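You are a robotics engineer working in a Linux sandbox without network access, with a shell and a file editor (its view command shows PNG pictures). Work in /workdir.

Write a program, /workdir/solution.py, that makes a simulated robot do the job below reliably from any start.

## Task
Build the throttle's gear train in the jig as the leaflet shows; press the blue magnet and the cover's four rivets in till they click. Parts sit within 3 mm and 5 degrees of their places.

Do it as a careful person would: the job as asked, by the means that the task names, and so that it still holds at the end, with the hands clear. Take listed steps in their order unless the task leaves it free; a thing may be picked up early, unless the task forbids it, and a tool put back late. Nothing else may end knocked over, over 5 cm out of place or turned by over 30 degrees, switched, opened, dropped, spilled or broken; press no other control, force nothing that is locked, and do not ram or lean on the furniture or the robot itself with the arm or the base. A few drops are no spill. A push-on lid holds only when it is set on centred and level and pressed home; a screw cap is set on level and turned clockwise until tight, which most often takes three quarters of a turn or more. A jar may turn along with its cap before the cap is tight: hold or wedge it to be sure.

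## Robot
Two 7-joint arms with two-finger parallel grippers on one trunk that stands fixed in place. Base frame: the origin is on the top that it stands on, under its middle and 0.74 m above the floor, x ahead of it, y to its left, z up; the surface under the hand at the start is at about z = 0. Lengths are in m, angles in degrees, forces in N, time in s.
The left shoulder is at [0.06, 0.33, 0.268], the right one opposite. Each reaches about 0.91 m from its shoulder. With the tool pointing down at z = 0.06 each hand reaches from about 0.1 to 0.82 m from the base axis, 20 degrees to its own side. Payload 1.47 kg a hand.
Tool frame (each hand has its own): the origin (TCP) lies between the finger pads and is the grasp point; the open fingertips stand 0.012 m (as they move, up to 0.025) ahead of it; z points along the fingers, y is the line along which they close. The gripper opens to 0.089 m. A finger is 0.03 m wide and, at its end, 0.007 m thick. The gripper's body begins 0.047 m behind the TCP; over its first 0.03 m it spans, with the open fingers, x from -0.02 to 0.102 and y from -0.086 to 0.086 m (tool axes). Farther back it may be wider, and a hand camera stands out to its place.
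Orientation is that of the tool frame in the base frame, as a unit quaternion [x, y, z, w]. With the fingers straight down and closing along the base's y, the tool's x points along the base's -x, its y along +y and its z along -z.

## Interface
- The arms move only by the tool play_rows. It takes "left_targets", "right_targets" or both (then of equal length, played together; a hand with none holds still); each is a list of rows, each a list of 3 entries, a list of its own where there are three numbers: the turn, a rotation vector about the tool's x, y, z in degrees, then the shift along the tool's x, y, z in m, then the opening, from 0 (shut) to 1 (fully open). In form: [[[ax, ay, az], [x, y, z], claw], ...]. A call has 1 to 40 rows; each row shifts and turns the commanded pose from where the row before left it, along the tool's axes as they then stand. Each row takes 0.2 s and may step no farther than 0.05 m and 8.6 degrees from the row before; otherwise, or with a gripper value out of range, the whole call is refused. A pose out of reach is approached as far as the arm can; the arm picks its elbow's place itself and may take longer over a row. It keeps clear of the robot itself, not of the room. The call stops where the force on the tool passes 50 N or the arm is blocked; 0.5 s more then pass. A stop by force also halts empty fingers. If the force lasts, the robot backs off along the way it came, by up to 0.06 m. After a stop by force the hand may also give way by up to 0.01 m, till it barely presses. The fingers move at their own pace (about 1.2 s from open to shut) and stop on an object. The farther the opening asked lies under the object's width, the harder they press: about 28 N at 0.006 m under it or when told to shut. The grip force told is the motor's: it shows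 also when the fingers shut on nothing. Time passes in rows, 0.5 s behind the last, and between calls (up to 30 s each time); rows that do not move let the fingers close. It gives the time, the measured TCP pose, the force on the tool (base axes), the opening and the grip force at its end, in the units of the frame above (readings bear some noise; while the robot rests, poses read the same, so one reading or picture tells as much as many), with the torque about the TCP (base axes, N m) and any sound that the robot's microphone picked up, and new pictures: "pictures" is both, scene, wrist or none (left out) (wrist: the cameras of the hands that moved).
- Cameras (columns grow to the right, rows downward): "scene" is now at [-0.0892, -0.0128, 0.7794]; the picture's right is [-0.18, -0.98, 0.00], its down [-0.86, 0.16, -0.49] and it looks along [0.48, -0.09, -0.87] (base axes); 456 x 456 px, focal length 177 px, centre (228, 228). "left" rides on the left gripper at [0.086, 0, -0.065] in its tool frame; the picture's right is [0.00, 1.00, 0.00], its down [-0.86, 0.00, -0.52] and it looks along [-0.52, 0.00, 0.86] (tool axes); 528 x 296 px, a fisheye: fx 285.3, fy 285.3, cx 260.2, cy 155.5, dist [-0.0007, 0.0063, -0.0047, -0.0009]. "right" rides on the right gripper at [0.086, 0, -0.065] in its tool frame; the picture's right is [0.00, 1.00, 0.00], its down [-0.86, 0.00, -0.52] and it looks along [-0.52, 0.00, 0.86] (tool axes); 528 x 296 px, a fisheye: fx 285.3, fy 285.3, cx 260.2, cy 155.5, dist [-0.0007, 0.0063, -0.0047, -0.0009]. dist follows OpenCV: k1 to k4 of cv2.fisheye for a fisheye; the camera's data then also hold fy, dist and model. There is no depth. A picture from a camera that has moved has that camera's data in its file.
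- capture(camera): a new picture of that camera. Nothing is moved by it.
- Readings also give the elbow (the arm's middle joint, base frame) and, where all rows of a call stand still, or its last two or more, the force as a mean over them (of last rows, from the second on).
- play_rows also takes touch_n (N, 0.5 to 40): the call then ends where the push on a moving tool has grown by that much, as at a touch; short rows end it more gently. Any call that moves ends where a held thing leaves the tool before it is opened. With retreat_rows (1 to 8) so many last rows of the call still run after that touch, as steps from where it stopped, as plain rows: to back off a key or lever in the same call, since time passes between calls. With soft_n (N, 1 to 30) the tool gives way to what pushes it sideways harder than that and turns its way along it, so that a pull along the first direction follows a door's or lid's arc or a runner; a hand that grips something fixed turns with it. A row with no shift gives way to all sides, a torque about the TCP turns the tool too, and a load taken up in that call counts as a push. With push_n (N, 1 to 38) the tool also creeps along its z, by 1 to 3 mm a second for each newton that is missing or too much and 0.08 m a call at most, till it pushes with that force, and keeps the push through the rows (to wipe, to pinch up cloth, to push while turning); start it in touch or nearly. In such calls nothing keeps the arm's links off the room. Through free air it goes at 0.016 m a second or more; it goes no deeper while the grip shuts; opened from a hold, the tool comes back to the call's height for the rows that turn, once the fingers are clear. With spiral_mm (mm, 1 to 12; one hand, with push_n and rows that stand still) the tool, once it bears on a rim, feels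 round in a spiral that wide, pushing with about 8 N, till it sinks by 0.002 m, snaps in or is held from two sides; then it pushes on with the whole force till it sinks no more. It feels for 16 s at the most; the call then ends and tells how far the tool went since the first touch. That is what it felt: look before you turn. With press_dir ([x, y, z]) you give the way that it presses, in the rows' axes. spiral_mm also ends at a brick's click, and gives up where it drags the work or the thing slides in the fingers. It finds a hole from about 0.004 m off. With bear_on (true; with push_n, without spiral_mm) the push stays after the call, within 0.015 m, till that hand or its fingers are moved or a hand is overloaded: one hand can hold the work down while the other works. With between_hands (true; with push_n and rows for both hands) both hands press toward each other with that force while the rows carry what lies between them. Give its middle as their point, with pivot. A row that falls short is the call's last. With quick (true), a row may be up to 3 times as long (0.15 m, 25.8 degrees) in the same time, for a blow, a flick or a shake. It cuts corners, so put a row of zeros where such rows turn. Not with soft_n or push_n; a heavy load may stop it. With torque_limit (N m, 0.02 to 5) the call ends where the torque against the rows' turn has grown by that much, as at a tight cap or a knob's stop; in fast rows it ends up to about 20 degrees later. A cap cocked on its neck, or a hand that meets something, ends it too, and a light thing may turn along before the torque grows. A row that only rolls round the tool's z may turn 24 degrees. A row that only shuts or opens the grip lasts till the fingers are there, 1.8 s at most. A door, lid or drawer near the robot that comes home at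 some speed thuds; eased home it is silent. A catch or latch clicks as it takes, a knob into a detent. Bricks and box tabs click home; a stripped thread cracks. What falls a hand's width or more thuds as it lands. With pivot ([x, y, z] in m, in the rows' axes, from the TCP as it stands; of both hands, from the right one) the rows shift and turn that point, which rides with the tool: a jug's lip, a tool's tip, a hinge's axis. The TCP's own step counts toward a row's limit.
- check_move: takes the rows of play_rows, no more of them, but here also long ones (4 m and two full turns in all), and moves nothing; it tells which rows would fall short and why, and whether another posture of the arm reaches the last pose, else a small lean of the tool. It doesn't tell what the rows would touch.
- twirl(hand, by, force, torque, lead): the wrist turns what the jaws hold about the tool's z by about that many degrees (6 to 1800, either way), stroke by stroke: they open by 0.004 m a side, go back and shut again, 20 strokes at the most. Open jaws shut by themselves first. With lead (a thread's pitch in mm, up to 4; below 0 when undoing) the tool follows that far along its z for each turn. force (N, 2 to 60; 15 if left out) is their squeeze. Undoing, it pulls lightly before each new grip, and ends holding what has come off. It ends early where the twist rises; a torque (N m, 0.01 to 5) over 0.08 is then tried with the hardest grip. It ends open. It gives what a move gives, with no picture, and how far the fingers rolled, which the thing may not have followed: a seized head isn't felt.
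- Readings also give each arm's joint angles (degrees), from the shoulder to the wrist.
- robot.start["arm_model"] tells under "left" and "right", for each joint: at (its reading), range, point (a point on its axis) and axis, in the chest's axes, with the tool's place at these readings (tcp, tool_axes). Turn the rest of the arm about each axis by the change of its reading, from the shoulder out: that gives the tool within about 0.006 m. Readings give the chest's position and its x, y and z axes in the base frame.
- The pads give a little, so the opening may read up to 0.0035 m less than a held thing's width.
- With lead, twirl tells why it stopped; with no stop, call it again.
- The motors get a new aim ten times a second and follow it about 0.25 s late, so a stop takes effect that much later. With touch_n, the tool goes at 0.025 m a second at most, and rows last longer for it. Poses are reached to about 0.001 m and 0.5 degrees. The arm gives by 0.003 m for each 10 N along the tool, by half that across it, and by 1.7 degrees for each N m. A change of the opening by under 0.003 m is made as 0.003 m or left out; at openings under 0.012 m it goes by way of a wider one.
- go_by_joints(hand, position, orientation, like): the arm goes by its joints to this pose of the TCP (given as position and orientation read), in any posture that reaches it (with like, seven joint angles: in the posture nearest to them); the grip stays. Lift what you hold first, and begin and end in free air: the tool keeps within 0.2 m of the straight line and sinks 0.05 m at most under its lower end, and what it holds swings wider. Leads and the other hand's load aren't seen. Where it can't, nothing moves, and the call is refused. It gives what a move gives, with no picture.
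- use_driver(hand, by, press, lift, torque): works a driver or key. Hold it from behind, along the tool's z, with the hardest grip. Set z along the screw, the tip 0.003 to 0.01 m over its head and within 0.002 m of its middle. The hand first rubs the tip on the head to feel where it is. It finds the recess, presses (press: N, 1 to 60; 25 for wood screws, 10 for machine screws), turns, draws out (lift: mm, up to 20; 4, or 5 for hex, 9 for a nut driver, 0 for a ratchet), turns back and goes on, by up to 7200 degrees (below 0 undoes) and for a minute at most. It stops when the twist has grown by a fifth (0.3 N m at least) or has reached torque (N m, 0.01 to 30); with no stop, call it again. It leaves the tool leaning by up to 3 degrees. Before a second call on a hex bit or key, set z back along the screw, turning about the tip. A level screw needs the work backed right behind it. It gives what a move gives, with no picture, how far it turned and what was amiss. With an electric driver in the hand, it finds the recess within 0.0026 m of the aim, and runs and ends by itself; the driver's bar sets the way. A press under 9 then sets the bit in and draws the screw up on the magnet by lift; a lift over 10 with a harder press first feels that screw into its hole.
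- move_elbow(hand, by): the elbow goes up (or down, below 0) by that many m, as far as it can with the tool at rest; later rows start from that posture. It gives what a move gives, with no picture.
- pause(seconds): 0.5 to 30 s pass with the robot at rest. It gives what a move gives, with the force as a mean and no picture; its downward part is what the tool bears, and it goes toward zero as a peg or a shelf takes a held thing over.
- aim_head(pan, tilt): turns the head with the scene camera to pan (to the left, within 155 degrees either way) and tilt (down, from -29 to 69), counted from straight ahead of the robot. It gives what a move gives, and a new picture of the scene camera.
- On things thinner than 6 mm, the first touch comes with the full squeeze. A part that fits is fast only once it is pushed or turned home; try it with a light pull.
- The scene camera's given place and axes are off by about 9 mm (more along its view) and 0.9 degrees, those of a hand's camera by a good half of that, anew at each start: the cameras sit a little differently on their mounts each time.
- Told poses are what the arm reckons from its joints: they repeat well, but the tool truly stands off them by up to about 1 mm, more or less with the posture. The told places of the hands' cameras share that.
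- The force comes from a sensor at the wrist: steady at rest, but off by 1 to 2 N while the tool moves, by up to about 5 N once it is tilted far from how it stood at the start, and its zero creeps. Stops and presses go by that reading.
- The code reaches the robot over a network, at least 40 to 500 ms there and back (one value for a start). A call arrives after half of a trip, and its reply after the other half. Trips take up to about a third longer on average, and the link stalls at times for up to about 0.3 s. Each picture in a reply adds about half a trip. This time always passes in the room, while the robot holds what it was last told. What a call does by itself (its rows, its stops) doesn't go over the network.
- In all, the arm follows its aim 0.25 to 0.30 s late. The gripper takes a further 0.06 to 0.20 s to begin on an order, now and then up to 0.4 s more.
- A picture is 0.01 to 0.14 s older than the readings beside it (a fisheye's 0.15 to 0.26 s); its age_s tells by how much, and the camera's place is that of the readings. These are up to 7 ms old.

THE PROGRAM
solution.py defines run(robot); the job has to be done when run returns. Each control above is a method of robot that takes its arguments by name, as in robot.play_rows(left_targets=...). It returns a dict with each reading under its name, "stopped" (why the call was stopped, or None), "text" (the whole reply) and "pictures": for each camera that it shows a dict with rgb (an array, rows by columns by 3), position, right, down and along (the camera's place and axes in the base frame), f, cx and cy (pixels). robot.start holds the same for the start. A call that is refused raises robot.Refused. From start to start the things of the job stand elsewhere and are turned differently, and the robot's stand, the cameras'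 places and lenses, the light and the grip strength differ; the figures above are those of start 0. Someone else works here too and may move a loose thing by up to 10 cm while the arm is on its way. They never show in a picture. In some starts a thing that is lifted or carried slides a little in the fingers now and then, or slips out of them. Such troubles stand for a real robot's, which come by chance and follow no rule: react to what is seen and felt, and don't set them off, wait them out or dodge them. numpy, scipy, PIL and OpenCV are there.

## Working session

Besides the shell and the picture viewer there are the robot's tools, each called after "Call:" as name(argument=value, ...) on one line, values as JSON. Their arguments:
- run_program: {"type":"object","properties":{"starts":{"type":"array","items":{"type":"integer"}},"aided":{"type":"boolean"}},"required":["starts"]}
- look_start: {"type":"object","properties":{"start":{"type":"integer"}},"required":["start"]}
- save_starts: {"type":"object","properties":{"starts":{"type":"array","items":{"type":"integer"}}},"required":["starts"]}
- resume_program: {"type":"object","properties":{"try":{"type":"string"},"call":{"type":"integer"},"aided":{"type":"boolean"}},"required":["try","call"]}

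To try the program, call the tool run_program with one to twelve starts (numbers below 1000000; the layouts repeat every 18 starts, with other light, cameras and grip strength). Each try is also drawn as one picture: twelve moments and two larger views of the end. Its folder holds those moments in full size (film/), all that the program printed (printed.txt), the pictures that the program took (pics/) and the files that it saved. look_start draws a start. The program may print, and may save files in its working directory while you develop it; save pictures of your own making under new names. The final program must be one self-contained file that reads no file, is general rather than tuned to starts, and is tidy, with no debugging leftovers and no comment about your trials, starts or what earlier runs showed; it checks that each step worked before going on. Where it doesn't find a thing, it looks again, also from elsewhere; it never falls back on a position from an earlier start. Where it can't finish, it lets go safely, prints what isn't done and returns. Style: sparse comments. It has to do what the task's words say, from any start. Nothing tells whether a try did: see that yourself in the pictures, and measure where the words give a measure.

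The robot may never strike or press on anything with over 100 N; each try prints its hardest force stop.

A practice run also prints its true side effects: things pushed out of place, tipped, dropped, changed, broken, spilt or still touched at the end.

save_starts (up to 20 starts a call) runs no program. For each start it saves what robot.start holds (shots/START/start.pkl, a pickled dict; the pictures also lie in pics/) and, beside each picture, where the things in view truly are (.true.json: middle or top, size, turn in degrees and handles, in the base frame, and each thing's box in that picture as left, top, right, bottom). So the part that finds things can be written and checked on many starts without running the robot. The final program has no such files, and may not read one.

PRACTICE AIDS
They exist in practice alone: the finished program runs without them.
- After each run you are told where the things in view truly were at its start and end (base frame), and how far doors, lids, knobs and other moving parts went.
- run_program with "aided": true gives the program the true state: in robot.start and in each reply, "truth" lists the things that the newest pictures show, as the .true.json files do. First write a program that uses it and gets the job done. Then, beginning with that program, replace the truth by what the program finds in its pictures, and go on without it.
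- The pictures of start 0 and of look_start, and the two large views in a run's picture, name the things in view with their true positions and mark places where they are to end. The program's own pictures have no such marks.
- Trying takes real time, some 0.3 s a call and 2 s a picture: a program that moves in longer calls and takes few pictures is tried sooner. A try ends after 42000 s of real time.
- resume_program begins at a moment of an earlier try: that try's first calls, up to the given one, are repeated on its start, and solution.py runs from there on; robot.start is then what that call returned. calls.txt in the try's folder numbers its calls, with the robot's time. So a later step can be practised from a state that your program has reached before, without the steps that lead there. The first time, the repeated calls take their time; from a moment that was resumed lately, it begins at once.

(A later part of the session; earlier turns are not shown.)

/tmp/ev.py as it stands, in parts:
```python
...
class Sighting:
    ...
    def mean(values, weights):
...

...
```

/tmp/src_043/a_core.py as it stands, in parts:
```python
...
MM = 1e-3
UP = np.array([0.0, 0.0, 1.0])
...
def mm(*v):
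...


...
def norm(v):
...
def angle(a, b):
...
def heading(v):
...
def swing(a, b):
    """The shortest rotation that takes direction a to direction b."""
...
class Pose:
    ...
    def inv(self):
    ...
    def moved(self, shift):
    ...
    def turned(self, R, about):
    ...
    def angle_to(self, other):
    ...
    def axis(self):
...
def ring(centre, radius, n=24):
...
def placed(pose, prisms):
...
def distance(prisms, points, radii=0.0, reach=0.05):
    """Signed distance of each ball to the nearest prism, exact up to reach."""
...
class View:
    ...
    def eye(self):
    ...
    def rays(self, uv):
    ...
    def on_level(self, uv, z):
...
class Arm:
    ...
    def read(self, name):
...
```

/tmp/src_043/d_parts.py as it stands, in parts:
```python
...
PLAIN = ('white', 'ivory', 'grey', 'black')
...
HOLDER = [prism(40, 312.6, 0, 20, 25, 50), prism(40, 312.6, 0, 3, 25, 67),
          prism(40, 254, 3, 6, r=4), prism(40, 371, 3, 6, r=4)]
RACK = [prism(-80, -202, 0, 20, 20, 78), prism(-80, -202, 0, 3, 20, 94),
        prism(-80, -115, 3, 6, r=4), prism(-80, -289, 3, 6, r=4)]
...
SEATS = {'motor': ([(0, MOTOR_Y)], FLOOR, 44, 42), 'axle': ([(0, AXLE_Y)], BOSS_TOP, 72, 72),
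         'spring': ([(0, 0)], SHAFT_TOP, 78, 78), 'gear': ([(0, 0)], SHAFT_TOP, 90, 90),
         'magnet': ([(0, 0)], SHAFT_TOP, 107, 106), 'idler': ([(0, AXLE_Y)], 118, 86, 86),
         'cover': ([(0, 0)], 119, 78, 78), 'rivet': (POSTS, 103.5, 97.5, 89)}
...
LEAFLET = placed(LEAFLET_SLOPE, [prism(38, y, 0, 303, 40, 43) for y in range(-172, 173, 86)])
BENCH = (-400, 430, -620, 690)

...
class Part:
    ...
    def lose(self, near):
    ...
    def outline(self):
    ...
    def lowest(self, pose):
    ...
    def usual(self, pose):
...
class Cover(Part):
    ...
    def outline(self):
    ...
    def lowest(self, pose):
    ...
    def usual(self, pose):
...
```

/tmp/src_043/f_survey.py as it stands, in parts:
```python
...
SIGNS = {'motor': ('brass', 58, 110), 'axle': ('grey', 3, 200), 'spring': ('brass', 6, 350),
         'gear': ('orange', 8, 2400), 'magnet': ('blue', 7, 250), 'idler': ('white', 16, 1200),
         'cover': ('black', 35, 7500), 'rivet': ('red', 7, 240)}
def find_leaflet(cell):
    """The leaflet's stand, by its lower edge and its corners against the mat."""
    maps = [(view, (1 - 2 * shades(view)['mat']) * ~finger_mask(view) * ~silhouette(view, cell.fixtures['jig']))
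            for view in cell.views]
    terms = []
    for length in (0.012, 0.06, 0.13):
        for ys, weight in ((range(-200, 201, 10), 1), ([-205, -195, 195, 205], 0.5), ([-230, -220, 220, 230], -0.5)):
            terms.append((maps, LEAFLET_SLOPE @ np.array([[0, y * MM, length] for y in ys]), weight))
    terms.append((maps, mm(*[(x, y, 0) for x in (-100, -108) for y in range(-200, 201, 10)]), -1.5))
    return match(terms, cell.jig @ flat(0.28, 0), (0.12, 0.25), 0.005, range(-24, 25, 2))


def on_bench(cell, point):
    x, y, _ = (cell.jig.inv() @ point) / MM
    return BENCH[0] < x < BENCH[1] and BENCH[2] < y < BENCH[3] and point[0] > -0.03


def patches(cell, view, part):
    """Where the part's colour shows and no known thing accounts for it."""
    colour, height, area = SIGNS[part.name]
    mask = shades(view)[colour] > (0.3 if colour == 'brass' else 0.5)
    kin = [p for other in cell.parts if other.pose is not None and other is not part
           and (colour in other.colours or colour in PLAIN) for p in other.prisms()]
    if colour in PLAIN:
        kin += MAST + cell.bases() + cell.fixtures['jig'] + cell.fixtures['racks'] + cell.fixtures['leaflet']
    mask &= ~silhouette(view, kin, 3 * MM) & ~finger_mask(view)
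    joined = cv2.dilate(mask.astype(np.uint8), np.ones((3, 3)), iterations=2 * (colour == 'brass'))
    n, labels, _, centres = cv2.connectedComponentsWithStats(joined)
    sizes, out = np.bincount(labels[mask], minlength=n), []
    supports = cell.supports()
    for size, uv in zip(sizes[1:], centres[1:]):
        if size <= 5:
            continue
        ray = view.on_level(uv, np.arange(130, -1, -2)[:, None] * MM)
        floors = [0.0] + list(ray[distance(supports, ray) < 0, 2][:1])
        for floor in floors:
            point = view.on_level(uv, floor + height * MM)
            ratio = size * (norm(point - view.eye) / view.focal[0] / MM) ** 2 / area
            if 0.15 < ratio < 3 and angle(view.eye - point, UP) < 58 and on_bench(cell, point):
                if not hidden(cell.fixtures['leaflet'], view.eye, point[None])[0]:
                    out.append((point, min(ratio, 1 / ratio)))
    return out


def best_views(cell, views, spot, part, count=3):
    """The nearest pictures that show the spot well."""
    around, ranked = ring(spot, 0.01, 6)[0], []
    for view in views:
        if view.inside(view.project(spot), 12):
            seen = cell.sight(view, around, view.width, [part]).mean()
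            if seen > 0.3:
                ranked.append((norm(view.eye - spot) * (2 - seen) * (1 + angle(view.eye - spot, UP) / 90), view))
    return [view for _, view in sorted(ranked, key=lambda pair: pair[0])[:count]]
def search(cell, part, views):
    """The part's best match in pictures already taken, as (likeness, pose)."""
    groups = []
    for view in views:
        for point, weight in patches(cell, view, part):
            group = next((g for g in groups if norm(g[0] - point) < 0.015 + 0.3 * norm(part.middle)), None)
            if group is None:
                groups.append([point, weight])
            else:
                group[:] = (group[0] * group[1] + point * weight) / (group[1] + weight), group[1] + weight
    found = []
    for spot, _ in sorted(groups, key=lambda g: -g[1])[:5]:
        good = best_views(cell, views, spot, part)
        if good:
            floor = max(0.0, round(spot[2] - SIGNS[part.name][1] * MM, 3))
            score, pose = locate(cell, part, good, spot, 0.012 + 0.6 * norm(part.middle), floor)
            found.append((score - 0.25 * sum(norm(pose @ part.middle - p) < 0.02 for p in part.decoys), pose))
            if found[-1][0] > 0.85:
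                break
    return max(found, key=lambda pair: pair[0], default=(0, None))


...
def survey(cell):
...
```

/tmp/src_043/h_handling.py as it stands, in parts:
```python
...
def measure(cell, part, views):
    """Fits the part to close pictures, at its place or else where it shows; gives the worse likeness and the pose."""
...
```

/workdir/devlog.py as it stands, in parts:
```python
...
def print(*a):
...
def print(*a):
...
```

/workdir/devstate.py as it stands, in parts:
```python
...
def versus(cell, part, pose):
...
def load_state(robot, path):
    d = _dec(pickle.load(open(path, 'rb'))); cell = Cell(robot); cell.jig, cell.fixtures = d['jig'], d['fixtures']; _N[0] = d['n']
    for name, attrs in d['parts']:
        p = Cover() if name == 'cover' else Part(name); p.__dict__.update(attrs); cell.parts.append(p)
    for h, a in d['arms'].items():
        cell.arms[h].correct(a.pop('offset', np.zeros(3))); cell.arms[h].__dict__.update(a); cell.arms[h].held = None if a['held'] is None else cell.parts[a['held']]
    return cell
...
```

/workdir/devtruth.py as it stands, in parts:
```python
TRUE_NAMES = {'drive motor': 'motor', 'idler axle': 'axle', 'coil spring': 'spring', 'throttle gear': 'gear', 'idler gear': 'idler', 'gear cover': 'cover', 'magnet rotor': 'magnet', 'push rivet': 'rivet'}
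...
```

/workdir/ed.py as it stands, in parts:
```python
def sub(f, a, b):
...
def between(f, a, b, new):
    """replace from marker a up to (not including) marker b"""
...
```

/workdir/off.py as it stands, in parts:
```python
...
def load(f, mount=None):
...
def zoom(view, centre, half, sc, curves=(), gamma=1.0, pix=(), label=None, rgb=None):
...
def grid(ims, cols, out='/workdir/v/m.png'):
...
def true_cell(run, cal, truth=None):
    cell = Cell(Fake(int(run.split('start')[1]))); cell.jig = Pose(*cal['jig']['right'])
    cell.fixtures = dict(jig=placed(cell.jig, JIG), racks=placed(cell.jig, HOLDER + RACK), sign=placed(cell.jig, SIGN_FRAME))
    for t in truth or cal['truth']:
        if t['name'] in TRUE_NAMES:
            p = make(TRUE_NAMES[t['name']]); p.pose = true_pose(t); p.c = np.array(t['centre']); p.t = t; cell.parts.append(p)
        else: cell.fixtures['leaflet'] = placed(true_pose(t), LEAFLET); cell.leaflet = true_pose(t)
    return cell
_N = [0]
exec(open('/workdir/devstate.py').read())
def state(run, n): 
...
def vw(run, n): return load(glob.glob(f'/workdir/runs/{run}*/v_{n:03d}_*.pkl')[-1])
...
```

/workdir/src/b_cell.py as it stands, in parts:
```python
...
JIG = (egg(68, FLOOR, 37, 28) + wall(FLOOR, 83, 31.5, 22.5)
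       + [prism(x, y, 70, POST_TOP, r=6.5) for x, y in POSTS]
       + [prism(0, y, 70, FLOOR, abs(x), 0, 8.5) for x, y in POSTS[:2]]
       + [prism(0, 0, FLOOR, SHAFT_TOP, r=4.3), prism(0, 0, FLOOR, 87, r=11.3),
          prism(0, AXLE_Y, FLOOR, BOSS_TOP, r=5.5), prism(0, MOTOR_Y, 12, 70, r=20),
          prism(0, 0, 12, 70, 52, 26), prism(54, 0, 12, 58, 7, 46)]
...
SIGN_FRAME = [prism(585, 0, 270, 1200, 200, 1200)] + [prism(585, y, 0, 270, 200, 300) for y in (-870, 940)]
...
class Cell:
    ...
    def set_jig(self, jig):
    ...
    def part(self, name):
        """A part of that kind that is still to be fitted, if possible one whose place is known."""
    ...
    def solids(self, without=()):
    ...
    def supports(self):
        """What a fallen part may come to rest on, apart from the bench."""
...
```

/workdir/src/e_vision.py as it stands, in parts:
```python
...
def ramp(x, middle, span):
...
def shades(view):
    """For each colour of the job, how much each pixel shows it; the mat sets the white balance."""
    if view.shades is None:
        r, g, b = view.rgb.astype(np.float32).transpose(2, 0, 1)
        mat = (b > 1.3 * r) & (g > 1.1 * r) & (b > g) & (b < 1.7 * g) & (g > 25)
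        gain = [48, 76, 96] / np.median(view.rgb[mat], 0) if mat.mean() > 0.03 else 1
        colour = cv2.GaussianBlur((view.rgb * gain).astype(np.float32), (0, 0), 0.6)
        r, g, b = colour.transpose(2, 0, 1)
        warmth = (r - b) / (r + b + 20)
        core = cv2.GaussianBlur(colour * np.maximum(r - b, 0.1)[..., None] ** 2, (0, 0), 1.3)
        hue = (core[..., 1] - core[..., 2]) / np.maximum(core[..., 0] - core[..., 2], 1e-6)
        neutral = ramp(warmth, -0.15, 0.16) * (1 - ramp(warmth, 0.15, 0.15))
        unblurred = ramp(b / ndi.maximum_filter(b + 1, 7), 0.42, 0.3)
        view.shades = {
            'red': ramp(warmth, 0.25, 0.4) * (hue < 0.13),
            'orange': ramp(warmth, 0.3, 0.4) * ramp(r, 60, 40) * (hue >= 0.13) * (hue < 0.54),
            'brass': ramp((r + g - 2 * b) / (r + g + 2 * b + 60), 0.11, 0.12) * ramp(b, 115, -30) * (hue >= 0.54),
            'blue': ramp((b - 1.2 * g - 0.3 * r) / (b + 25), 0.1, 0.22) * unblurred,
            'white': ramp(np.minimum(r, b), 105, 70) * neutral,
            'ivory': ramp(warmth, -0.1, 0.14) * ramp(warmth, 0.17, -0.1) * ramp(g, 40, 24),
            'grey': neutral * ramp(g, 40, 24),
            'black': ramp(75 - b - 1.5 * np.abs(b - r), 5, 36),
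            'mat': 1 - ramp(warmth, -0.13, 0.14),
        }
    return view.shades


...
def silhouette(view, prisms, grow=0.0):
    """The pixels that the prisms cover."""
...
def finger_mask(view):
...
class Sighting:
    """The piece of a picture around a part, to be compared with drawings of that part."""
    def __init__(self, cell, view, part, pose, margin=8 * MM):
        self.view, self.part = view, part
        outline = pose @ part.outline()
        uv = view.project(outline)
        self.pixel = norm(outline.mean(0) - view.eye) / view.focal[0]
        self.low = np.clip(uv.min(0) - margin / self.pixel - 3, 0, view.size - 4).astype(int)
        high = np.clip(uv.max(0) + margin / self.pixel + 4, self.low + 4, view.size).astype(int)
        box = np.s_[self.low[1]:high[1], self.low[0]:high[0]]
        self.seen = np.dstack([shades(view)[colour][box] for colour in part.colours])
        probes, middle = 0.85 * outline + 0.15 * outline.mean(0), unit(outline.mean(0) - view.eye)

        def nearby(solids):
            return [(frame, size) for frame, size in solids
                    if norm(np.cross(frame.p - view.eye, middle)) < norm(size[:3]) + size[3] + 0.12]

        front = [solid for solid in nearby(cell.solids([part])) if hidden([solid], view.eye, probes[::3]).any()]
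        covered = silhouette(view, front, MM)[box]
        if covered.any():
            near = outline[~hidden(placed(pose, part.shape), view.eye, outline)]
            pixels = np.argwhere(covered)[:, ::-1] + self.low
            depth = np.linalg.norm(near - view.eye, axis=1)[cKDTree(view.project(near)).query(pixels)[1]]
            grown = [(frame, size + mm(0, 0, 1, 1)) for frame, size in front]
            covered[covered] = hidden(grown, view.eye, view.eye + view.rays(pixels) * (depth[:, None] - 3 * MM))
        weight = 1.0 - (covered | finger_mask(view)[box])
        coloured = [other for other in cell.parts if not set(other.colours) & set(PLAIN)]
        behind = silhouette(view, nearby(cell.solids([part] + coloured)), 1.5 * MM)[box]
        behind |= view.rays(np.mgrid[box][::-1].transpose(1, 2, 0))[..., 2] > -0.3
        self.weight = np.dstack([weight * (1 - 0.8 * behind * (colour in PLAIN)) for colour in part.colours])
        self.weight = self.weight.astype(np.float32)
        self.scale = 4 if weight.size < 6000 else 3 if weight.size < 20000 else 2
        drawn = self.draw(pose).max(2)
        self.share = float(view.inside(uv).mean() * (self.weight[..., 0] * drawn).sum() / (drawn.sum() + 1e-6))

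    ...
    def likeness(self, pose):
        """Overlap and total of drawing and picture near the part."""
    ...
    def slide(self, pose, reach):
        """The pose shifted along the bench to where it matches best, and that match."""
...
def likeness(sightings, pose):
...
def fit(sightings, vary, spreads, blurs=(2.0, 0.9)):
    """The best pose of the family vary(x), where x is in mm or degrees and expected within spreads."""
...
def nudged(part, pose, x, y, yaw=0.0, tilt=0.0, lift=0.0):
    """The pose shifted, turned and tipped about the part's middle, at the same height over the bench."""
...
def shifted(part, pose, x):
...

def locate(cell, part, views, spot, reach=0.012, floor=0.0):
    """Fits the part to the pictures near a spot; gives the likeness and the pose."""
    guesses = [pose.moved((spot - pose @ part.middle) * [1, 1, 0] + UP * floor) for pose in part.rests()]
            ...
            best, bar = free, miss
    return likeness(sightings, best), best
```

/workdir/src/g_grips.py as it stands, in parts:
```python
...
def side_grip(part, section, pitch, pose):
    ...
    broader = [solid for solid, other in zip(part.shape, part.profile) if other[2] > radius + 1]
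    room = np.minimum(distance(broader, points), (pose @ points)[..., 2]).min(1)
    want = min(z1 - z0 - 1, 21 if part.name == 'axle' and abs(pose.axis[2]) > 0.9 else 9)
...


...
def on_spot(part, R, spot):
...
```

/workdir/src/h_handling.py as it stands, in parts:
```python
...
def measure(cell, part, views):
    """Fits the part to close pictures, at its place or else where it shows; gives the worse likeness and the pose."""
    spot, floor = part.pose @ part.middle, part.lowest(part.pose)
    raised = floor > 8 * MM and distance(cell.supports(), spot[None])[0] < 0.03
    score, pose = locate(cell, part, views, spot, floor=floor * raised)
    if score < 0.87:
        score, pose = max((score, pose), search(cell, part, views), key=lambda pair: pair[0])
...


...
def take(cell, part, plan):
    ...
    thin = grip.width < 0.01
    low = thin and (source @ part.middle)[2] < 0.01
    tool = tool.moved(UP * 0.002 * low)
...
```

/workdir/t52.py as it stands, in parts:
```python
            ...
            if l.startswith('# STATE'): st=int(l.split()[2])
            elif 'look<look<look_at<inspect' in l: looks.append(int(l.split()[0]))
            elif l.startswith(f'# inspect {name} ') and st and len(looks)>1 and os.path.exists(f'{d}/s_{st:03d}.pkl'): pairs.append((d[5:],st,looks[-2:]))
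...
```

```bash
cd /workdir && python3 - <<'EOF'
from ed import *
f='src/e_vision.py'
sub(f,"""            'mat': 1 - ramp(warmth, -0.13, 0.14),
        }
    return view.shades
""","""            'bright': ramp(g, 88, 24),
            'mat': 1 - ramp(warmth, -0.13, 0.14),
        }
    return view.shades


def showing(cell, view, colour):
    \"\"\"The same for one colour, where before the jig's dark plate only a bright grey counts.\"\"\"
    if colour not in ('grey', 'ivory'):
        return shades(view)[colour]
    return shades(view)[colour] * np.maximum(shades(view)['bright'], ~silhouette(view, cell.fixtures['plate'], 2 * MM))
""")
sub(f,"np.dstack([shades(view)[colour][box] for colour in part.colours])","np.dstack([showing(cell, view, colour)[box] for colour in part.colours])")
sub(f,"""        behind = silhouette(view, nearby(cell.solids([part] + coloured)), 1.5 * MM)[box]
        behind |= view.rays(np.mgrid[box][::-1].transpose(1, 2, 0))[..., 2] > -0.3
        self.weight = np.dstack([weight * (1 - 0.8 * behind * (colour in PLAIN)) for colour in part.colours])
        self.weight = self.weight.astype(np.float32)
""","""        plain = [solid for solid in nearby(cell.solids([part] + coloured)) if solid not in cell.fixtures['plate']]
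        behind = silhouette(view, plain, 1.5 * MM)[box]
        behind |= view.rays(np.mgrid[box][::-1].transpose(1, 2, 0))[..., 2] > -0.3
        doubt = [behind * (colour in PLAIN) | silhouette(view, cell.fixtures['plate'] * (colour == 'black'), MM)[box]
                 for colour in part.colours]
        self.weight = (weight[..., None] * (1 - 0.8 * np.dstack(doubt))).astype(np.float32)
""")
between(f,"def locate(cell, part, views, spot","    return likeness(sightings, best), best\n",'''def on_bench(cell, point):
    x, y, _ = (cell.jig.inv() @ point) / MM
    return BENCH[0] < x < BENCH[1] and BENCH[2] < y < BENCH[3] and point[0] > -0.03


def possible(cell, part, pose):
    """A part rests on something, and reaches into nothing but its own place in the jig."""
    points, middle = pose @ part.outline(), pose @ part.middle
    if any(norm((cell.jig.inv() @ middle)[:2] - mm(*spot)) < 0.012 for spot in SEATS[part.name][0]):
        return True
    resting = min(points[:, 2].min(), distance(cell.solids([part]), points).min()) < 5 * MM
    return resting and on_bench(cell, middle) and distance(cell.supports(), points).min() > -4 * MM


def fit_rests(cell, part, sightings, guesses, reach):
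    """The most promising of the guesses, each fitted along its level, the likeliest first."""
    first, starts = max(sightings, key=lambda s: s.share / s.pixel), []
    for _, pose in sorted((first.slide(pose, reach) for pose in guesses), key=lambda pair: -pair[0]):
        alike = [p for p in starts if abs(p.axis[2] - pose.axis[2]) < 0.01 and abs(p.p[2] - pose.p[2]) < MM]
        if len(alike) < 2 and all(p.angle_to(pose) > 60 for p in alike):
            starts.append(pose)
    rests = [fit(sightings, lambda x: nudged(part, pose, *x), [30, 30, 60], (2.0,)) for pose in starts]
    return sorted(rests, key=lambda pose: (1 - likeness(sightings, pose)) * (0.75 if part.usual(pose) else 1)
                  + (not possible(cell, part, pose)))


def fit_freely(part, sightings, pose):
    """Fits height and tilt as well; a part that is nearly upright is taken to be so."""
    free = fit(sightings, lambda x: shifted(part, pose, x), [30] * 6)
    if not part.profile or angle(free.axis, UP) > 8:
        return free
    upright = free.turned(swing(free.axis, UP), free @ part.middle)
    upright = fit(sightings, lambda x: upright.moved(x * MM), [30] * 3, (0.9,))
    return upright if (1 - likeness(sightings, upright)) * 0.75 < 1 - likeness(sightings, free) else free


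def locate(cell, part, views, spot, reach=0.012, perch=0.0):
    """Fits the part to the pictures near a spot, where it may be perched at a height; gives likeness and pose."""
    levels = cell.levels(spot)
    floors = levels + [perch] * (perch > levels[0] and min(abs(perch - level) for level in levels) > 4 * MM)
    guesses = [pose.moved((spot - pose @ part.middle) * [1, 1, 0] + UP * floor)
               for floor in floors[::-1] for pose in part.rests()]
    sightings = [Sighting(cell, view, part, guesses[0], reach + 0.5 * norm(part.middle)) for view in views]
    if max(s.share for s in sightings) < 0.1:
        return 0.0, guesses[0]
    eyes = [view.eye - spot for view, s in zip(views, sightings) if s.share > 0.3]
    rests = fit_rests(cell, part, sightings, guesses, reach)
    sightings = [Sighting(cell, view, part, rests[0]) for view in views]
    best = fit(sightings, lambda x: nudged(part, rests[0], *x), [30, 30, 60], (0.9,))
    score, floor = likeness(sightings, best), part.lowest(best)
    if score > 0.4 and any(angle(a, b) > 18 for a in eyes for b in eyes):
        firm = min(abs(floor - level) for level in levels) < MM and possible(cell, part, best)
        plain = firm and part.usual(best)
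        bar = (1 - score) * (0.65 if plain else 0.8 if firm else 1)
        others = [pose for k, pose in enumerate(rests) if k < 4 or part.usual(pose)]
        for pose in rests[:1] if plain and score > 0.96 or not part.profile else others:
            free = fit_freely(part, sightings, pose)
            odd = not firm or abs(part.lowest(free) - floor) > 2.5 * MM or angle(free.axis, best.axis) > 7
            miss = (1 - likeness(sightings, free)) * (0.75 if part.usual(free) and not plain else 1)
            if odd and part.lowest(free) > -2 * MM and miss < bar and possible(cell, part, free):
                best, bar = free, miss
    shown = part.colours != ['grey'] or max(Sighting(cell, view, part, best).share for view in views) > 0.4
    return likeness(sightings, best) * (1 if shown and possible(cell, part, best) else 0.5), best
''')
f='src/f_survey.py'
between(f,"def on_bench(","def patches(","def patches(")
sub(f,"mask = shades(view)[colour] >","mask = showing(cell, view, colour) >")
sub(f,"""cell.fixtures['racks'] + cell.fixtures['leaflet']
""","""cell.fixtures['racks'] + cell.fixtures['leaflet']
        kin += cell.fixtures['plate'] * (colour == 'black')
""")
sub(f,"""            floor = max(0.0, round(spot[2] - SIGNS[part.name][1] * MM, 3))
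            score, pose = locate(cell, part, good, spot, 0.012 + 0.6 * norm(part.middle), floor)
""","""            score, pose = locate(cell, part, good, spot, 0.012 + 0.6 * norm(part.middle))
""")
sub(f,"""    maps = [(view, (1 - 2 * shades(view)['mat']) * ~finger_mask(view) * ~silhouette(view, cell.fixtures['jig']))
            for view in cell.views]
""","""    jig = cell.fixtures['jig'] + cell.fixtures['plate']
    maps = [(view, (1 - 2 * shades(view)['mat']) * ~finger_mask(view) * ~silhouette(view, jig)) for view in cell.views]
""")
f='src/h_handling.py'
sub(f,"""    spot, floor = part.pose @ part.middle, part.lowest(part.pose)
    raised = floor > 8 * MM and distance(cell.supports(), spot[None])[0] < 0.03
    score, pose = locate(cell, part, views, spot, floor=floor * raised)
""","""    spot, perch = part.pose @ part.middle, part.lowest(part.pose)
    raised = perch > 8 * MM and distance(cell.supports(), spot[None])[0] < 0.03
    score, pose = locate(cell, part, views, spot, perch=perch * raised)
""")
sub(f,"low = thin and (source @ part.middle)[2] < 0.01","low = thin and abs(source.axis[2]) < 0.45")
sub('src/d_parts.py',"BENCH = (-400, 430, -620, 690)","BENCH = (-400, 400, -600, 670)")
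sub('src/g_grips.py',"room = np.minimum(distance(broader, points), (pose @ points)[..., 2]).min(1)","room = np.minimum(distance(broader, points), (pose @ points)[..., 2] - part.lowest(pose)).min(1)")
sub('devstate.py',"_N[0] = d['n']\n","_N[0] = d['n']\n    if 'plate' not in cell.fixtures: cell.set_jig(cell.jig)\n")
sub('off.py',"cell.fixtures = dict(jig=placed(cell.jig, JIG), racks=placed(cell.jig, HOLDER + RACK), sign=placed(cell.jig, SIGN_FRAME))","cell.set_jig(cell.jig); cell.fixtures['racks'] = placed(cell.jig, HOLDER + RACK)")
EOF
cat ed.py; grep -n "def patches" -B3 -A3 src/f_survey.py; tail -5 src/e_vision.py
```

```text
def sub(f, a, b):
    f='/workdir/src/'+f if '/' not in f else f
    s=open(f).read(); assert s.count(a)==1, (f, a, s.count(a)); open(f,'w').write(s.replace(a,b))
def between(f, a, b, new):
    """replace from marker a up to (not including) marker b"""
    f='/workdir/src/'+f if '/' not in f else f
    s=open(f).read(); assert s.count(a)==1, (f, a, s.count(a)); i=s.index(a); j=s.index(b, i+1) if b else len(s)
    open(f,'w').write(s[:i]+new+s[j:])
21-    return match(terms, cell.jig @ flat(0.28, 0), (0.12, 0.25), 0.005, range(-24, 25, 2))
22-
23-
24:def patches(def patches(cell, view, part):
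25-    """Where the part's colour shows and no known thing accounts for it."""
26-    colour, height, area = SIGNS[part.name]
27-    mask = showing(cell, view, colour) > (0.3 if colour == 'brass' else 0.5)
            if odd and part.lowest(free) > -2 * MM and miss < bar and possible(cell, part, free):
                best, bar = free, miss
    shown = part.colours != ['grey'] or max(Sighting(cell, view, part, best).share for view in views) > 0.4
    return likeness(sightings, best) * (1 if shown and possible(cell, part, best) else 0.5), best
    return likeness(sightings, best), bestTraceback (most recent call last):
  File "<stdin>", line 121, in <module>
  File "/workdir/ed.py", line 3, in sub
    s=open(f).read(); assert s.count(a)==1, (f, a, s.count(a)); open(f,'w').write(s.replace(a,b))
      ~~~~^^^
FileNotFoundError: [Errno 2] No such file or directory: '/workdir/src/devstate.py'
```

```bash
cd /workdir && python3 - <<'EOF'
from ed import *
sub('src/f_survey.py',"def patches(def patches(","def patches(")
sub('src/e_vision.py',"    return likeness(sightings, best), best","")
sub('src/g_grips.py',"(pose @ points)[..., 2] - part.lowest(pose)).min(1)","(pose @ points)[..., 2] - max(0, part.lowest(pose))).min(1)")
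sub('./devstate.py',"_N[0] = d['n']\n","_N[0] = d['n']\n    if 'plate' not in cell.fixtures: cell.set_jig(cell.jig)\n")
sub('./off.py',"cell.fixtures = dict(jig=placed(cell.jig, JIG), racks=placed(cell.jig, HOLDER + RACK), sign=placed(cell.jig, SIGN_FRAME))","cell.set_jig(cell.jig); cell.fixtures['racks'] = placed(cell.jig, HOLDER + RACK)")
EOF
tail -3 src/e_vision.py
cat > t60.py <<'EOF'
# replay the vision of fallen parts: t60.py run state name seek_views inspect_pairs...
import sys
exec(open('off.py').read())
def show(tag,cell,part,views,score,pose):
    cell.readings['truth']=[t for v in views for t in v.truth or []]
    print('  ',tag,round(float(score),2),pose is not None and versus(cell,part,pose), pose is not None and np.round(cell.jig.inv()@(pose@part.middle)/MM),flush=True)
def replay(run,name,lo,hi):
    L=open(f'runs/{run}/log.txt').read().split('\n'); cell=None; looks=[]; seeks=[]
    for l in L:
        w=l.split()
        if not w: continue
        if w[:2]==['#','STATE'] and int(w[2])<=hi:
            st=int(w[2])
            if st>=lo or cell is None or True: cell=state(run,st); part=cell.part(name)
        if not w[0].isdigit() or not lo<=int(w[0])<=hi or 'taken' not in l: continue
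        v=vw(run,int(w[0]))
        if 'seek' in l:
            part.lose(None); seeks=seeks[-2:]+[v]; sc,pose=search(cell,part,seeks); show(v.name,cell,part,seeks,sc,pose); looks=[]
            if sc>0.55: part.pose=pose
        elif 'look_at<inspect' in l:
            looks.append(v)
            if len(looks)==2:
                ts=[t for t in v.truth or [] if TRUE_NAMES.get(t['name'])==name]
                if part.pose is None: part.pose=on_spot(part,np.eye(3),v.on_level(v.centre,0.01))
                sc,pose=measure(cell,part,looks); show(v.name,cell,part,looks,sc,pose); looks=[]
                if sc>0.55: part.pose=pose
for a in sys.argv[1:]:
    run,name,lo,hi=a.split(':'); print(a); replay(run,name,int(lo),int(hi))
EOF
export OMP_NUM_THREADS=1; (python3 t60.py 043_start1014:motor:77:140 043_start1014:motor:530:546 > /tmp/a.txt 2>&1 &  python3 t60.py 043_start1043:axle:190:262 043_start1003:axle:108:135 > /tmp/b.txt 2>&1; wait); cat /tmp/a.txt /tmp/b.txt | cut -c1-150
```

```text
    shown = part.colours != ['grey'] or max(Sighting(cell, view, part, best).share for view in views) > 0.4
    return likeness(sightings, best) * (1 if shown and possible(cell, part, best) else 0.5), best

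043_start1014:motor:77:140
Traceback (most recent call last):
  File "/workdir/t60.py", line 28, in <module>
    run,name,lo,hi=a.split(':'); print(a); replay(run,name,int(lo),int(hi))
                                           ~~~~~~^^^^^^^^^^^^^^^^^^^^^^^^^^
  File "/workdir/t60.py", line 18, in replay
    part.lose(None); seeks=seeks[-2:]+[v]; sc,pose=search(cell,part,seeks); show(v.name,cell,part,seeks,sc,pose); looks=[]
                                                   ~~~~~~^^^^^^^^^^^^^^^^^
  File "prog", line 1401, in search
  File "prog", line 1299, in locate
TypeError: can't multiply sequence by non-int of type 'numpy.bool'
043_start1043:axle:190:262
Traceback (most recent call last):
  File "/workdir/t60.py", line 28, in <module>
    run,name,lo,hi=a.split(':'); print(a); replay(run,name,int(lo),int(hi))
                                           ~~~~~~^^^^^^^^^^^^^^^^^^^^^^^^^^
  File "/workdir/t60.py", line 14, in replay
    if st>=lo or cell is None or True: cell=state(run,st); part=cell.part(name)
                                                                ~~~~~~~~~^^^^^^
  File "prog", line 524, in part
ValueError: min() iterable argument is empty
```

```bash
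cd /workdir && python3 - <<'EOF'
from ed import *
sub('src/e_vision.py',"""    floors = levels + [perch] * (perch > levels[0] and min(abs(perch - level) for level in levels) > 4 * MM)
""","""    perched = perch and min(abs(perch - level) for level in levels) > 4 * MM
""")
sub('src/e_vision.py',"for floor in floors[::-1] for pose","for floor in ([perch] if perched else []) + levels[::-1] for pose")
sub('./t60.py',"cell=state(run,st); part=cell.part(name)","cell=state(run,st); part=[p for p in cell.parts if p.name==name][0]; part.fitted=False")
EOF
export OMP_NUM_THREADS=1; (python3 t60.py 043_start1014:motor:77:140 043_start1014:motor:530:546 > /tmp/a.txt 2>&1 &  python3 t60.py 043_start1043:axle:190:262 043_start1003:axle:108:135 > /tmp/b.txt 2>&1; wait); cat /tmp/a.txt /tmp/b.txt | cut -c1-150
```

```text
043_start1014:motor:77:140
   v_079_seek 0.95 err [-7.4  0.9 -0. ] tilt 0/1 yaw -6/77.0 [-1. 99. 44.]
   v_083_inspect 0.71 err [ 0.1 -1.4  0. ] tilt 0/0 yaw -5/77.0 [ 8. 98. 44.]
   v_085_seek 0.68 err [-2.6  0.6 -0. ] tilt 0/1 yaw 2/77.0 [ 4. 98. 44.]
   v_089_inspect 0.68 err [ 0.1 -1.1 -0. ] tilt 0/0 yaw -2/77.0 [ 8. 98. 44.]
   v_097_inspect 0.71 err [ 0.3 -0.2  0. ] tilt 0/0 yaw -3/77.0 [ 8. 99. 44.]
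   v_102_inspect 0.57 err [ 0.9 -2.   0. ] tilt 0/0 yaw 5/77.0 [ 8. 97. 44.]
   v_124_inspect 0.38 err [189.3  74.7 -29.5] tilt 90/0 yaw 78/77.0 [197. 174.  15.]
   v_126_seek 0.51 err [-0.1  0.8 -0. ] tilt 0/1 yaw -10/77.0 [ 6. 99. 44.]
   v_130_inspect 0.33 err [ 0.  -1.2  0. ] tilt 0/0 yaw -2/77.0 [ 7. 98. 44.]
   v_132_seek 0.69 err [ 0.1 -0.   0. ] tilt 0/0 yaw 5/77.0 [ 8. 99. 44.]
   v_139_inspect 0.0 err [ 0.1 -0.   0. ] tilt 0/0 yaw 0/77.0 [ 8. 99. 44.]
043_start1014:motor:530:546
   v_530_seek 0.0 False False
   v_535_seek 0.0 False False
   v_537_seek 0.74 err [-22.2   0.3  40.5] tilt 90/0 yaw 35/77.0 [-15.  99.  85.]
   v_542_inspect 0.71 err [ 0. -1.  0.] tilt 0/0 yaw 5/77.0 [ 8. 98. 44.]
   v_546_inspect 0.62 err [ 20.4 -33.7  69.4] tilt 167/0 yaw 122/77.0 [ 28.  65. 113.]
043_start1043:axle:190:262
   v_195_seek 0.74 err [ 57.  -14.1  20. ] tilt 0/90 yaw -5/-101.0 [60. 95. 35.]
   v_199_inspect 0.0 err [ 57.  -14.1   6. ] tilt 90/90 yaw 0/-101.0 [60. 95. 21.]
   v_203_seek 0.75 err [ 0.1 -4.   0. ] tilt 90/90 yaw 160/-101.0 [  3. 105.  15.]
   v_205_seek 0.59 err [-0.2 -0.4  0. ] tilt 90/90 yaw 171/-101.0 [  3. 109.  15.]
   v_207_seek 0.73 err [-0.7  2.6  0. ] tilt 90/90 yaw 166/-101.0 [  3. 112.  15.]
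   v_211_inspect 0.85 err [ 62.7 248.    3. ] tilt 90/90 yaw 90/-101.0 [ 67. 357.  18.]
   v_215_inspect 0.9 err [ 62.6 246.8 -12. ] tilt 90/90 yaw -89/-101.0 [ 67. 356.   3.]
   v_219_inspect 0.96 err [ 0.7 -1.   0. ] tilt 90/90 yaw 169/-101.0 [  4. 108.  15.]
   v_239_inspect 0.86 err [ 62.6 248.5   3. ] tilt 90/90 yaw 91/-101.0 [ 67. 357.  18.]
   v_243_inspect 0.85 err [ 62.6 245.8   3. ] tilt 90/90 yaw 91/-101.0 [ 67. 355.  18.]
   v_247_inspect 0.66 err [ 71.4 188.  -12. ] tilt 90/90 yaw -93/-101.0 [ 76. 297.   3.]
   v_251_inspect 0.88 err [ 63.1 246.1 -12. ] tilt 90/90 yaw 92/-101.0 [ 68. 355.   3.]
   v_255_seek 0.74 err [ 0.5 -0.3  0. ] tilt 90/90 yaw 167/-101.0 [  4. 109.  15.]
   v_260_inspect 0.88 err [-1.1  0.8  0. ] tilt 90/90 yaw 169/-101.0 [  2. 110.  15.]
043_start1003:axle:108:135
   v_112_seek 0.7 err [24.8 -4.   0. ] tilt 0/0 yaw -2/-145.0 [ 63. 103.  35.]
   v_116_inspect 0.47 err [ 28.7 -22.8 -20. ] tilt 90/0 yaw 94/-145.0 [67. 84. 15.]
   v_120_inspect 0.76 err [ 34.3 224.7 -32. ] tilt 90/0 yaw -86/-145.0 [ 72. 332.   3.]
   v_124_inspect 0.15 err [ 26.4 218.4   3. ] tilt 0/0 yaw -6/-145.0 [ 64. 326.  38.]
   v_128_seek 0.51 err [24.9 -3.7  0. ] tilt 0/0 yaw 6/-145.0 [ 63. 104.  35.]
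   v_133_inspect 0.3 err [261.6 595.7 -32. ] tilt 90/0 yaw 178/-145.0 [299. 703.   3.]
```

```bash
cd /workdir && cat > t61.py <<'EOF'
import sys
exec(open('off.py').read())
ims=[]
def edges(prisms):
    out=[]
    around=np.round(ring((0,0,0),1,16)[1],9)
    for frame,size in prisms:
        rim=np.sign(around)*size[:3]+around*size[3]; rim=rim[np.abs(around[:,:2]).min(1)>0.01] if size[3]==0 else rim
        rim=np.vstack([np.linspace(a,b,14 if norm(a-b)>0.01 else 1) for a,b in zip(rim,np.roll(rim,-1,0))])
        out+= [frame@(rim+UP*size[2]), frame@(rim-UP*size[2])[::3]]
    return out
for run,st,n,c,half in (('043_start1043',189,209,(45,330,10),110),('043_start1043',189,211,(45,330,10),110),('043_start1043',189,213,(45,330,10),110),('043_start1043',189,215,(45,330,10),110),('043_start1003',108,114,(40,90,12),90),('043_start1003',108,116,(40,90,12),90)):
    cell=state(run,st); v=vw(run,n)
    ims.append(zoom(v,cell.jig@mm(*c),half,240/half,edges(cell.fixtures['racks']+cell.fixtures['plate']+cell.fixtures['jig'][-4:]),label=v.name,gamma=0.8))
grid(ims,3)
EOF
python3 t61.py
```

```text
(no output)
```

View /workdir/v/m.png

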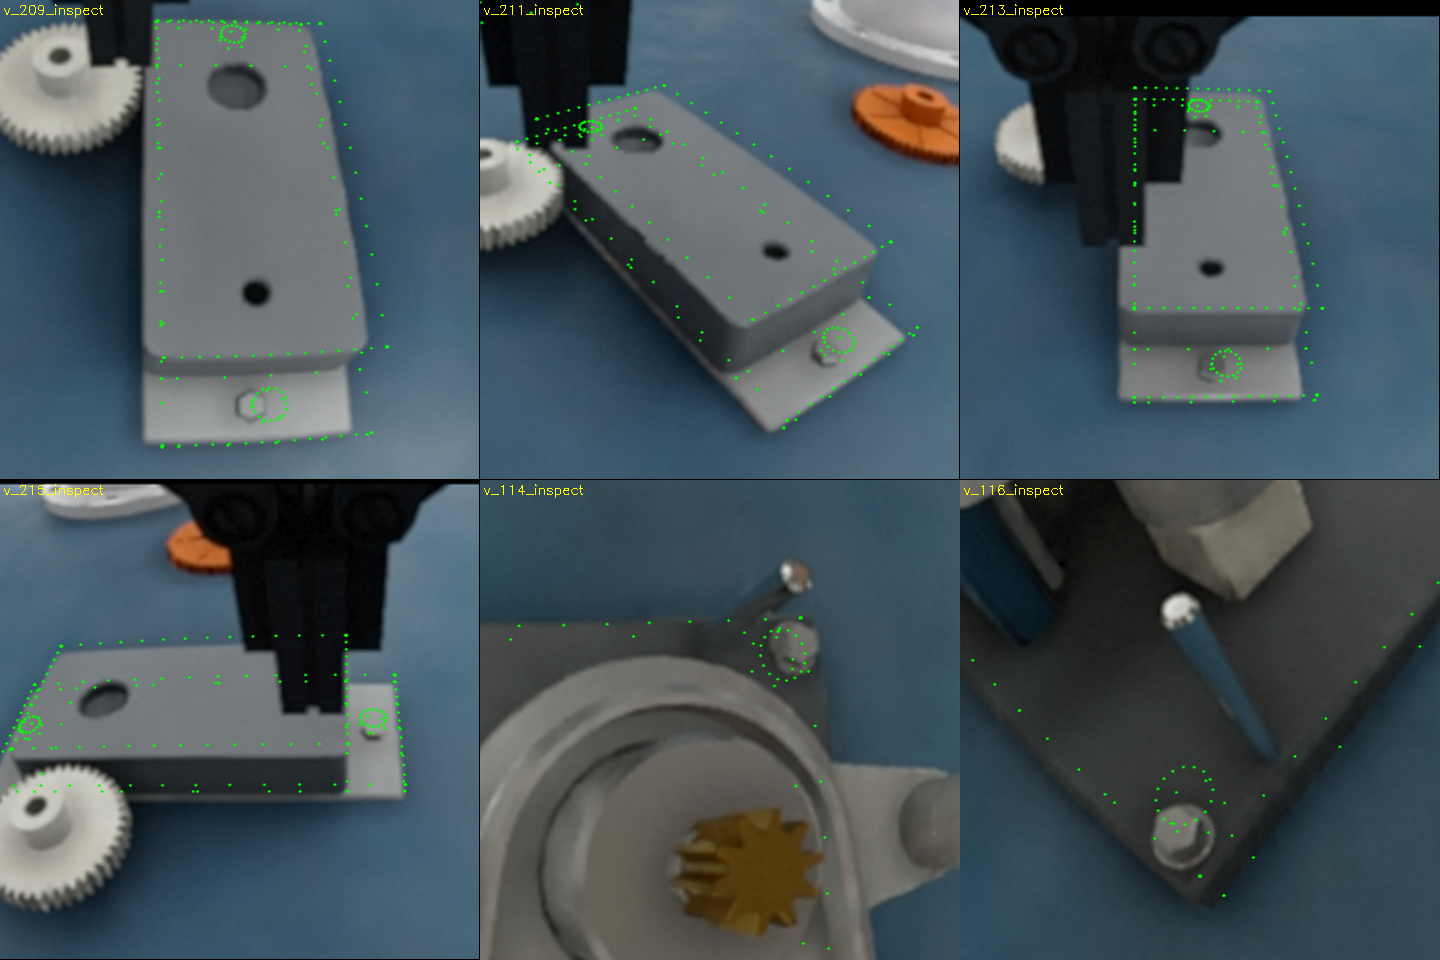

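```bash
cd /workdir && cat > t62.py <<'EOF'
exec(open('off.py').read())
out=[]
for d in sorted(glob.glob('runs/0[34]*_start*')):
    ss=sorted(glob.glob(d+'/s_0[0-7]*.pkl')); vs=sorted(glob.glob(d+'/v_*survey.pkl'))
    if not ss or not vs: continue
    try: cell=state(d[5:],int(ss[0][-7:-4]))
    except Exception: continue
    T=[t for f in vs[:3] for t in pickle.load(open(f,'rb'))['truth'] or [] if t['name']=='idler axle']
    if T:
        out.append(np.r_[(cell.jig.inv()@np.array(T[0]['centre']))[:2]/MM, (heading(cell.jig.R[:,0])+22.5)%45-22.5, heading(cell.arms['left'].jig.R[:,0])-heading(cell.arms['right'].jig.R[:,0])]); print(d[5:],np.round(out[-1],2),end=' | ')
out=np.array(out); print(); print(out.mean(0),out.std(0),np.corrcoef(out[:,0],out[:,2])[0,1])
EOF
python3 t62.py | tail -c 2600
```

```text
030_start36 [ 40.47 347.79   0.03  -0.07] | 030_start38 [ 40.64 348.39   0.09  -0.17] | 030_start40 [ 39.32 348.77  -0.12   0.01] | 030_start43 [ 40.5  347.86   0.03   0.03] | 030_start44 [ 40.25 347.74  -0.06   0.16] | 031_start21 [ 39.6  348.26  -0.02   0.06] | 031_start23 [ 38.95 347.56  -0.09  -0.  ] | 031_start24 [ 38.26 348.36  -0.21   0.08] | 031_start27 [ 41.3  347.95   0.21  -0.17] | 031_start44 [ 41.   347.64   0.07   0.05] | 032_start28 [ 39.7  348.31  -0.05  -0.1 ] | 032_start30 [ 39.77 347.82  -0.04   0.02] | 032_start31 [ 39.06 348.72  -0.16   0.16] | 032_start32 [ 40.31 348.32  -0.02   0.14] | 032_start33 [ 40.12 347.77   0.04   0.07] | 032_start35 [ 40.1  346.87  -0.01   0.01] | 036_start46 [ 40.7  347.51   0.03   0.19] | 036_start48 [ 40.27 346.88  -0.01   0.05] | 036_start49 [ 39.47 348.48  -0.06  -0.11] | 036_start51 [ 40.69 346.66   0.02   0.09] | 036_start52 [ 39.22 347.81  -0.11  -0.07] | 036_start53 [ 40.58 348.04   0.01  -0.11] | 037_start49 [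 39.61 348.51  -0.03  -0.01] | 037_start54 [ 40.84 347.8    0.11  -0.12] | 037_start57 [ 39.17 347.75  -0.03   0.03] | 037_start62 [ 39.34 348.57  -0.14   0.02] | 037_start69 [ 38.44 348.35  -0.16   0.18] | 037_start71 [ 40.92 348.14   0.01  -0.14] | 038_start74 [ 39.41 347.57  -0.07  -0.05] | 038_start75 [ 41.44 348.14   0.17  -0.35] | 038_start76 [ 37.66 349.17  -0.23   0.22] | 038_start77 [ 41.99 348.25   0.18  -0.21] | 038_start78 [ 38.69 348.2   -0.23   0.14] | 042_start1016 [ 40.15 347.42   0.12  -0.49] | 042_start1025 [ 39.83 348.37  -0.15   0.04] | 042_start1028 [ 39.95 347.69  -0.07   0.01] | 042_start1033 [ 39.29 348.26  -0.13   0.02] | 042_start1059 [ 38.95 348.1   -0.1    0.03] | 043_start1000 [ 40.22 348.45  -0.1   -0.  ] | 043_start1003 [ 40.03 348.26  -0.06   0.  ] | 043_start1014 [ 39.   347.97  -0.11   0.18] | 043_start1018 [ 39.68 348.25  -0.04   0.04] | 043_start1043 [ 43.59 347.02   0.3   -0.41] | 043_start1050 [ 39.34 348.04  -0.08  -0.02] | 
[ 39.95 348.    -0.03  -0.01] [1.03 0.51 0.11 0.15] 0.9092291037373759
```

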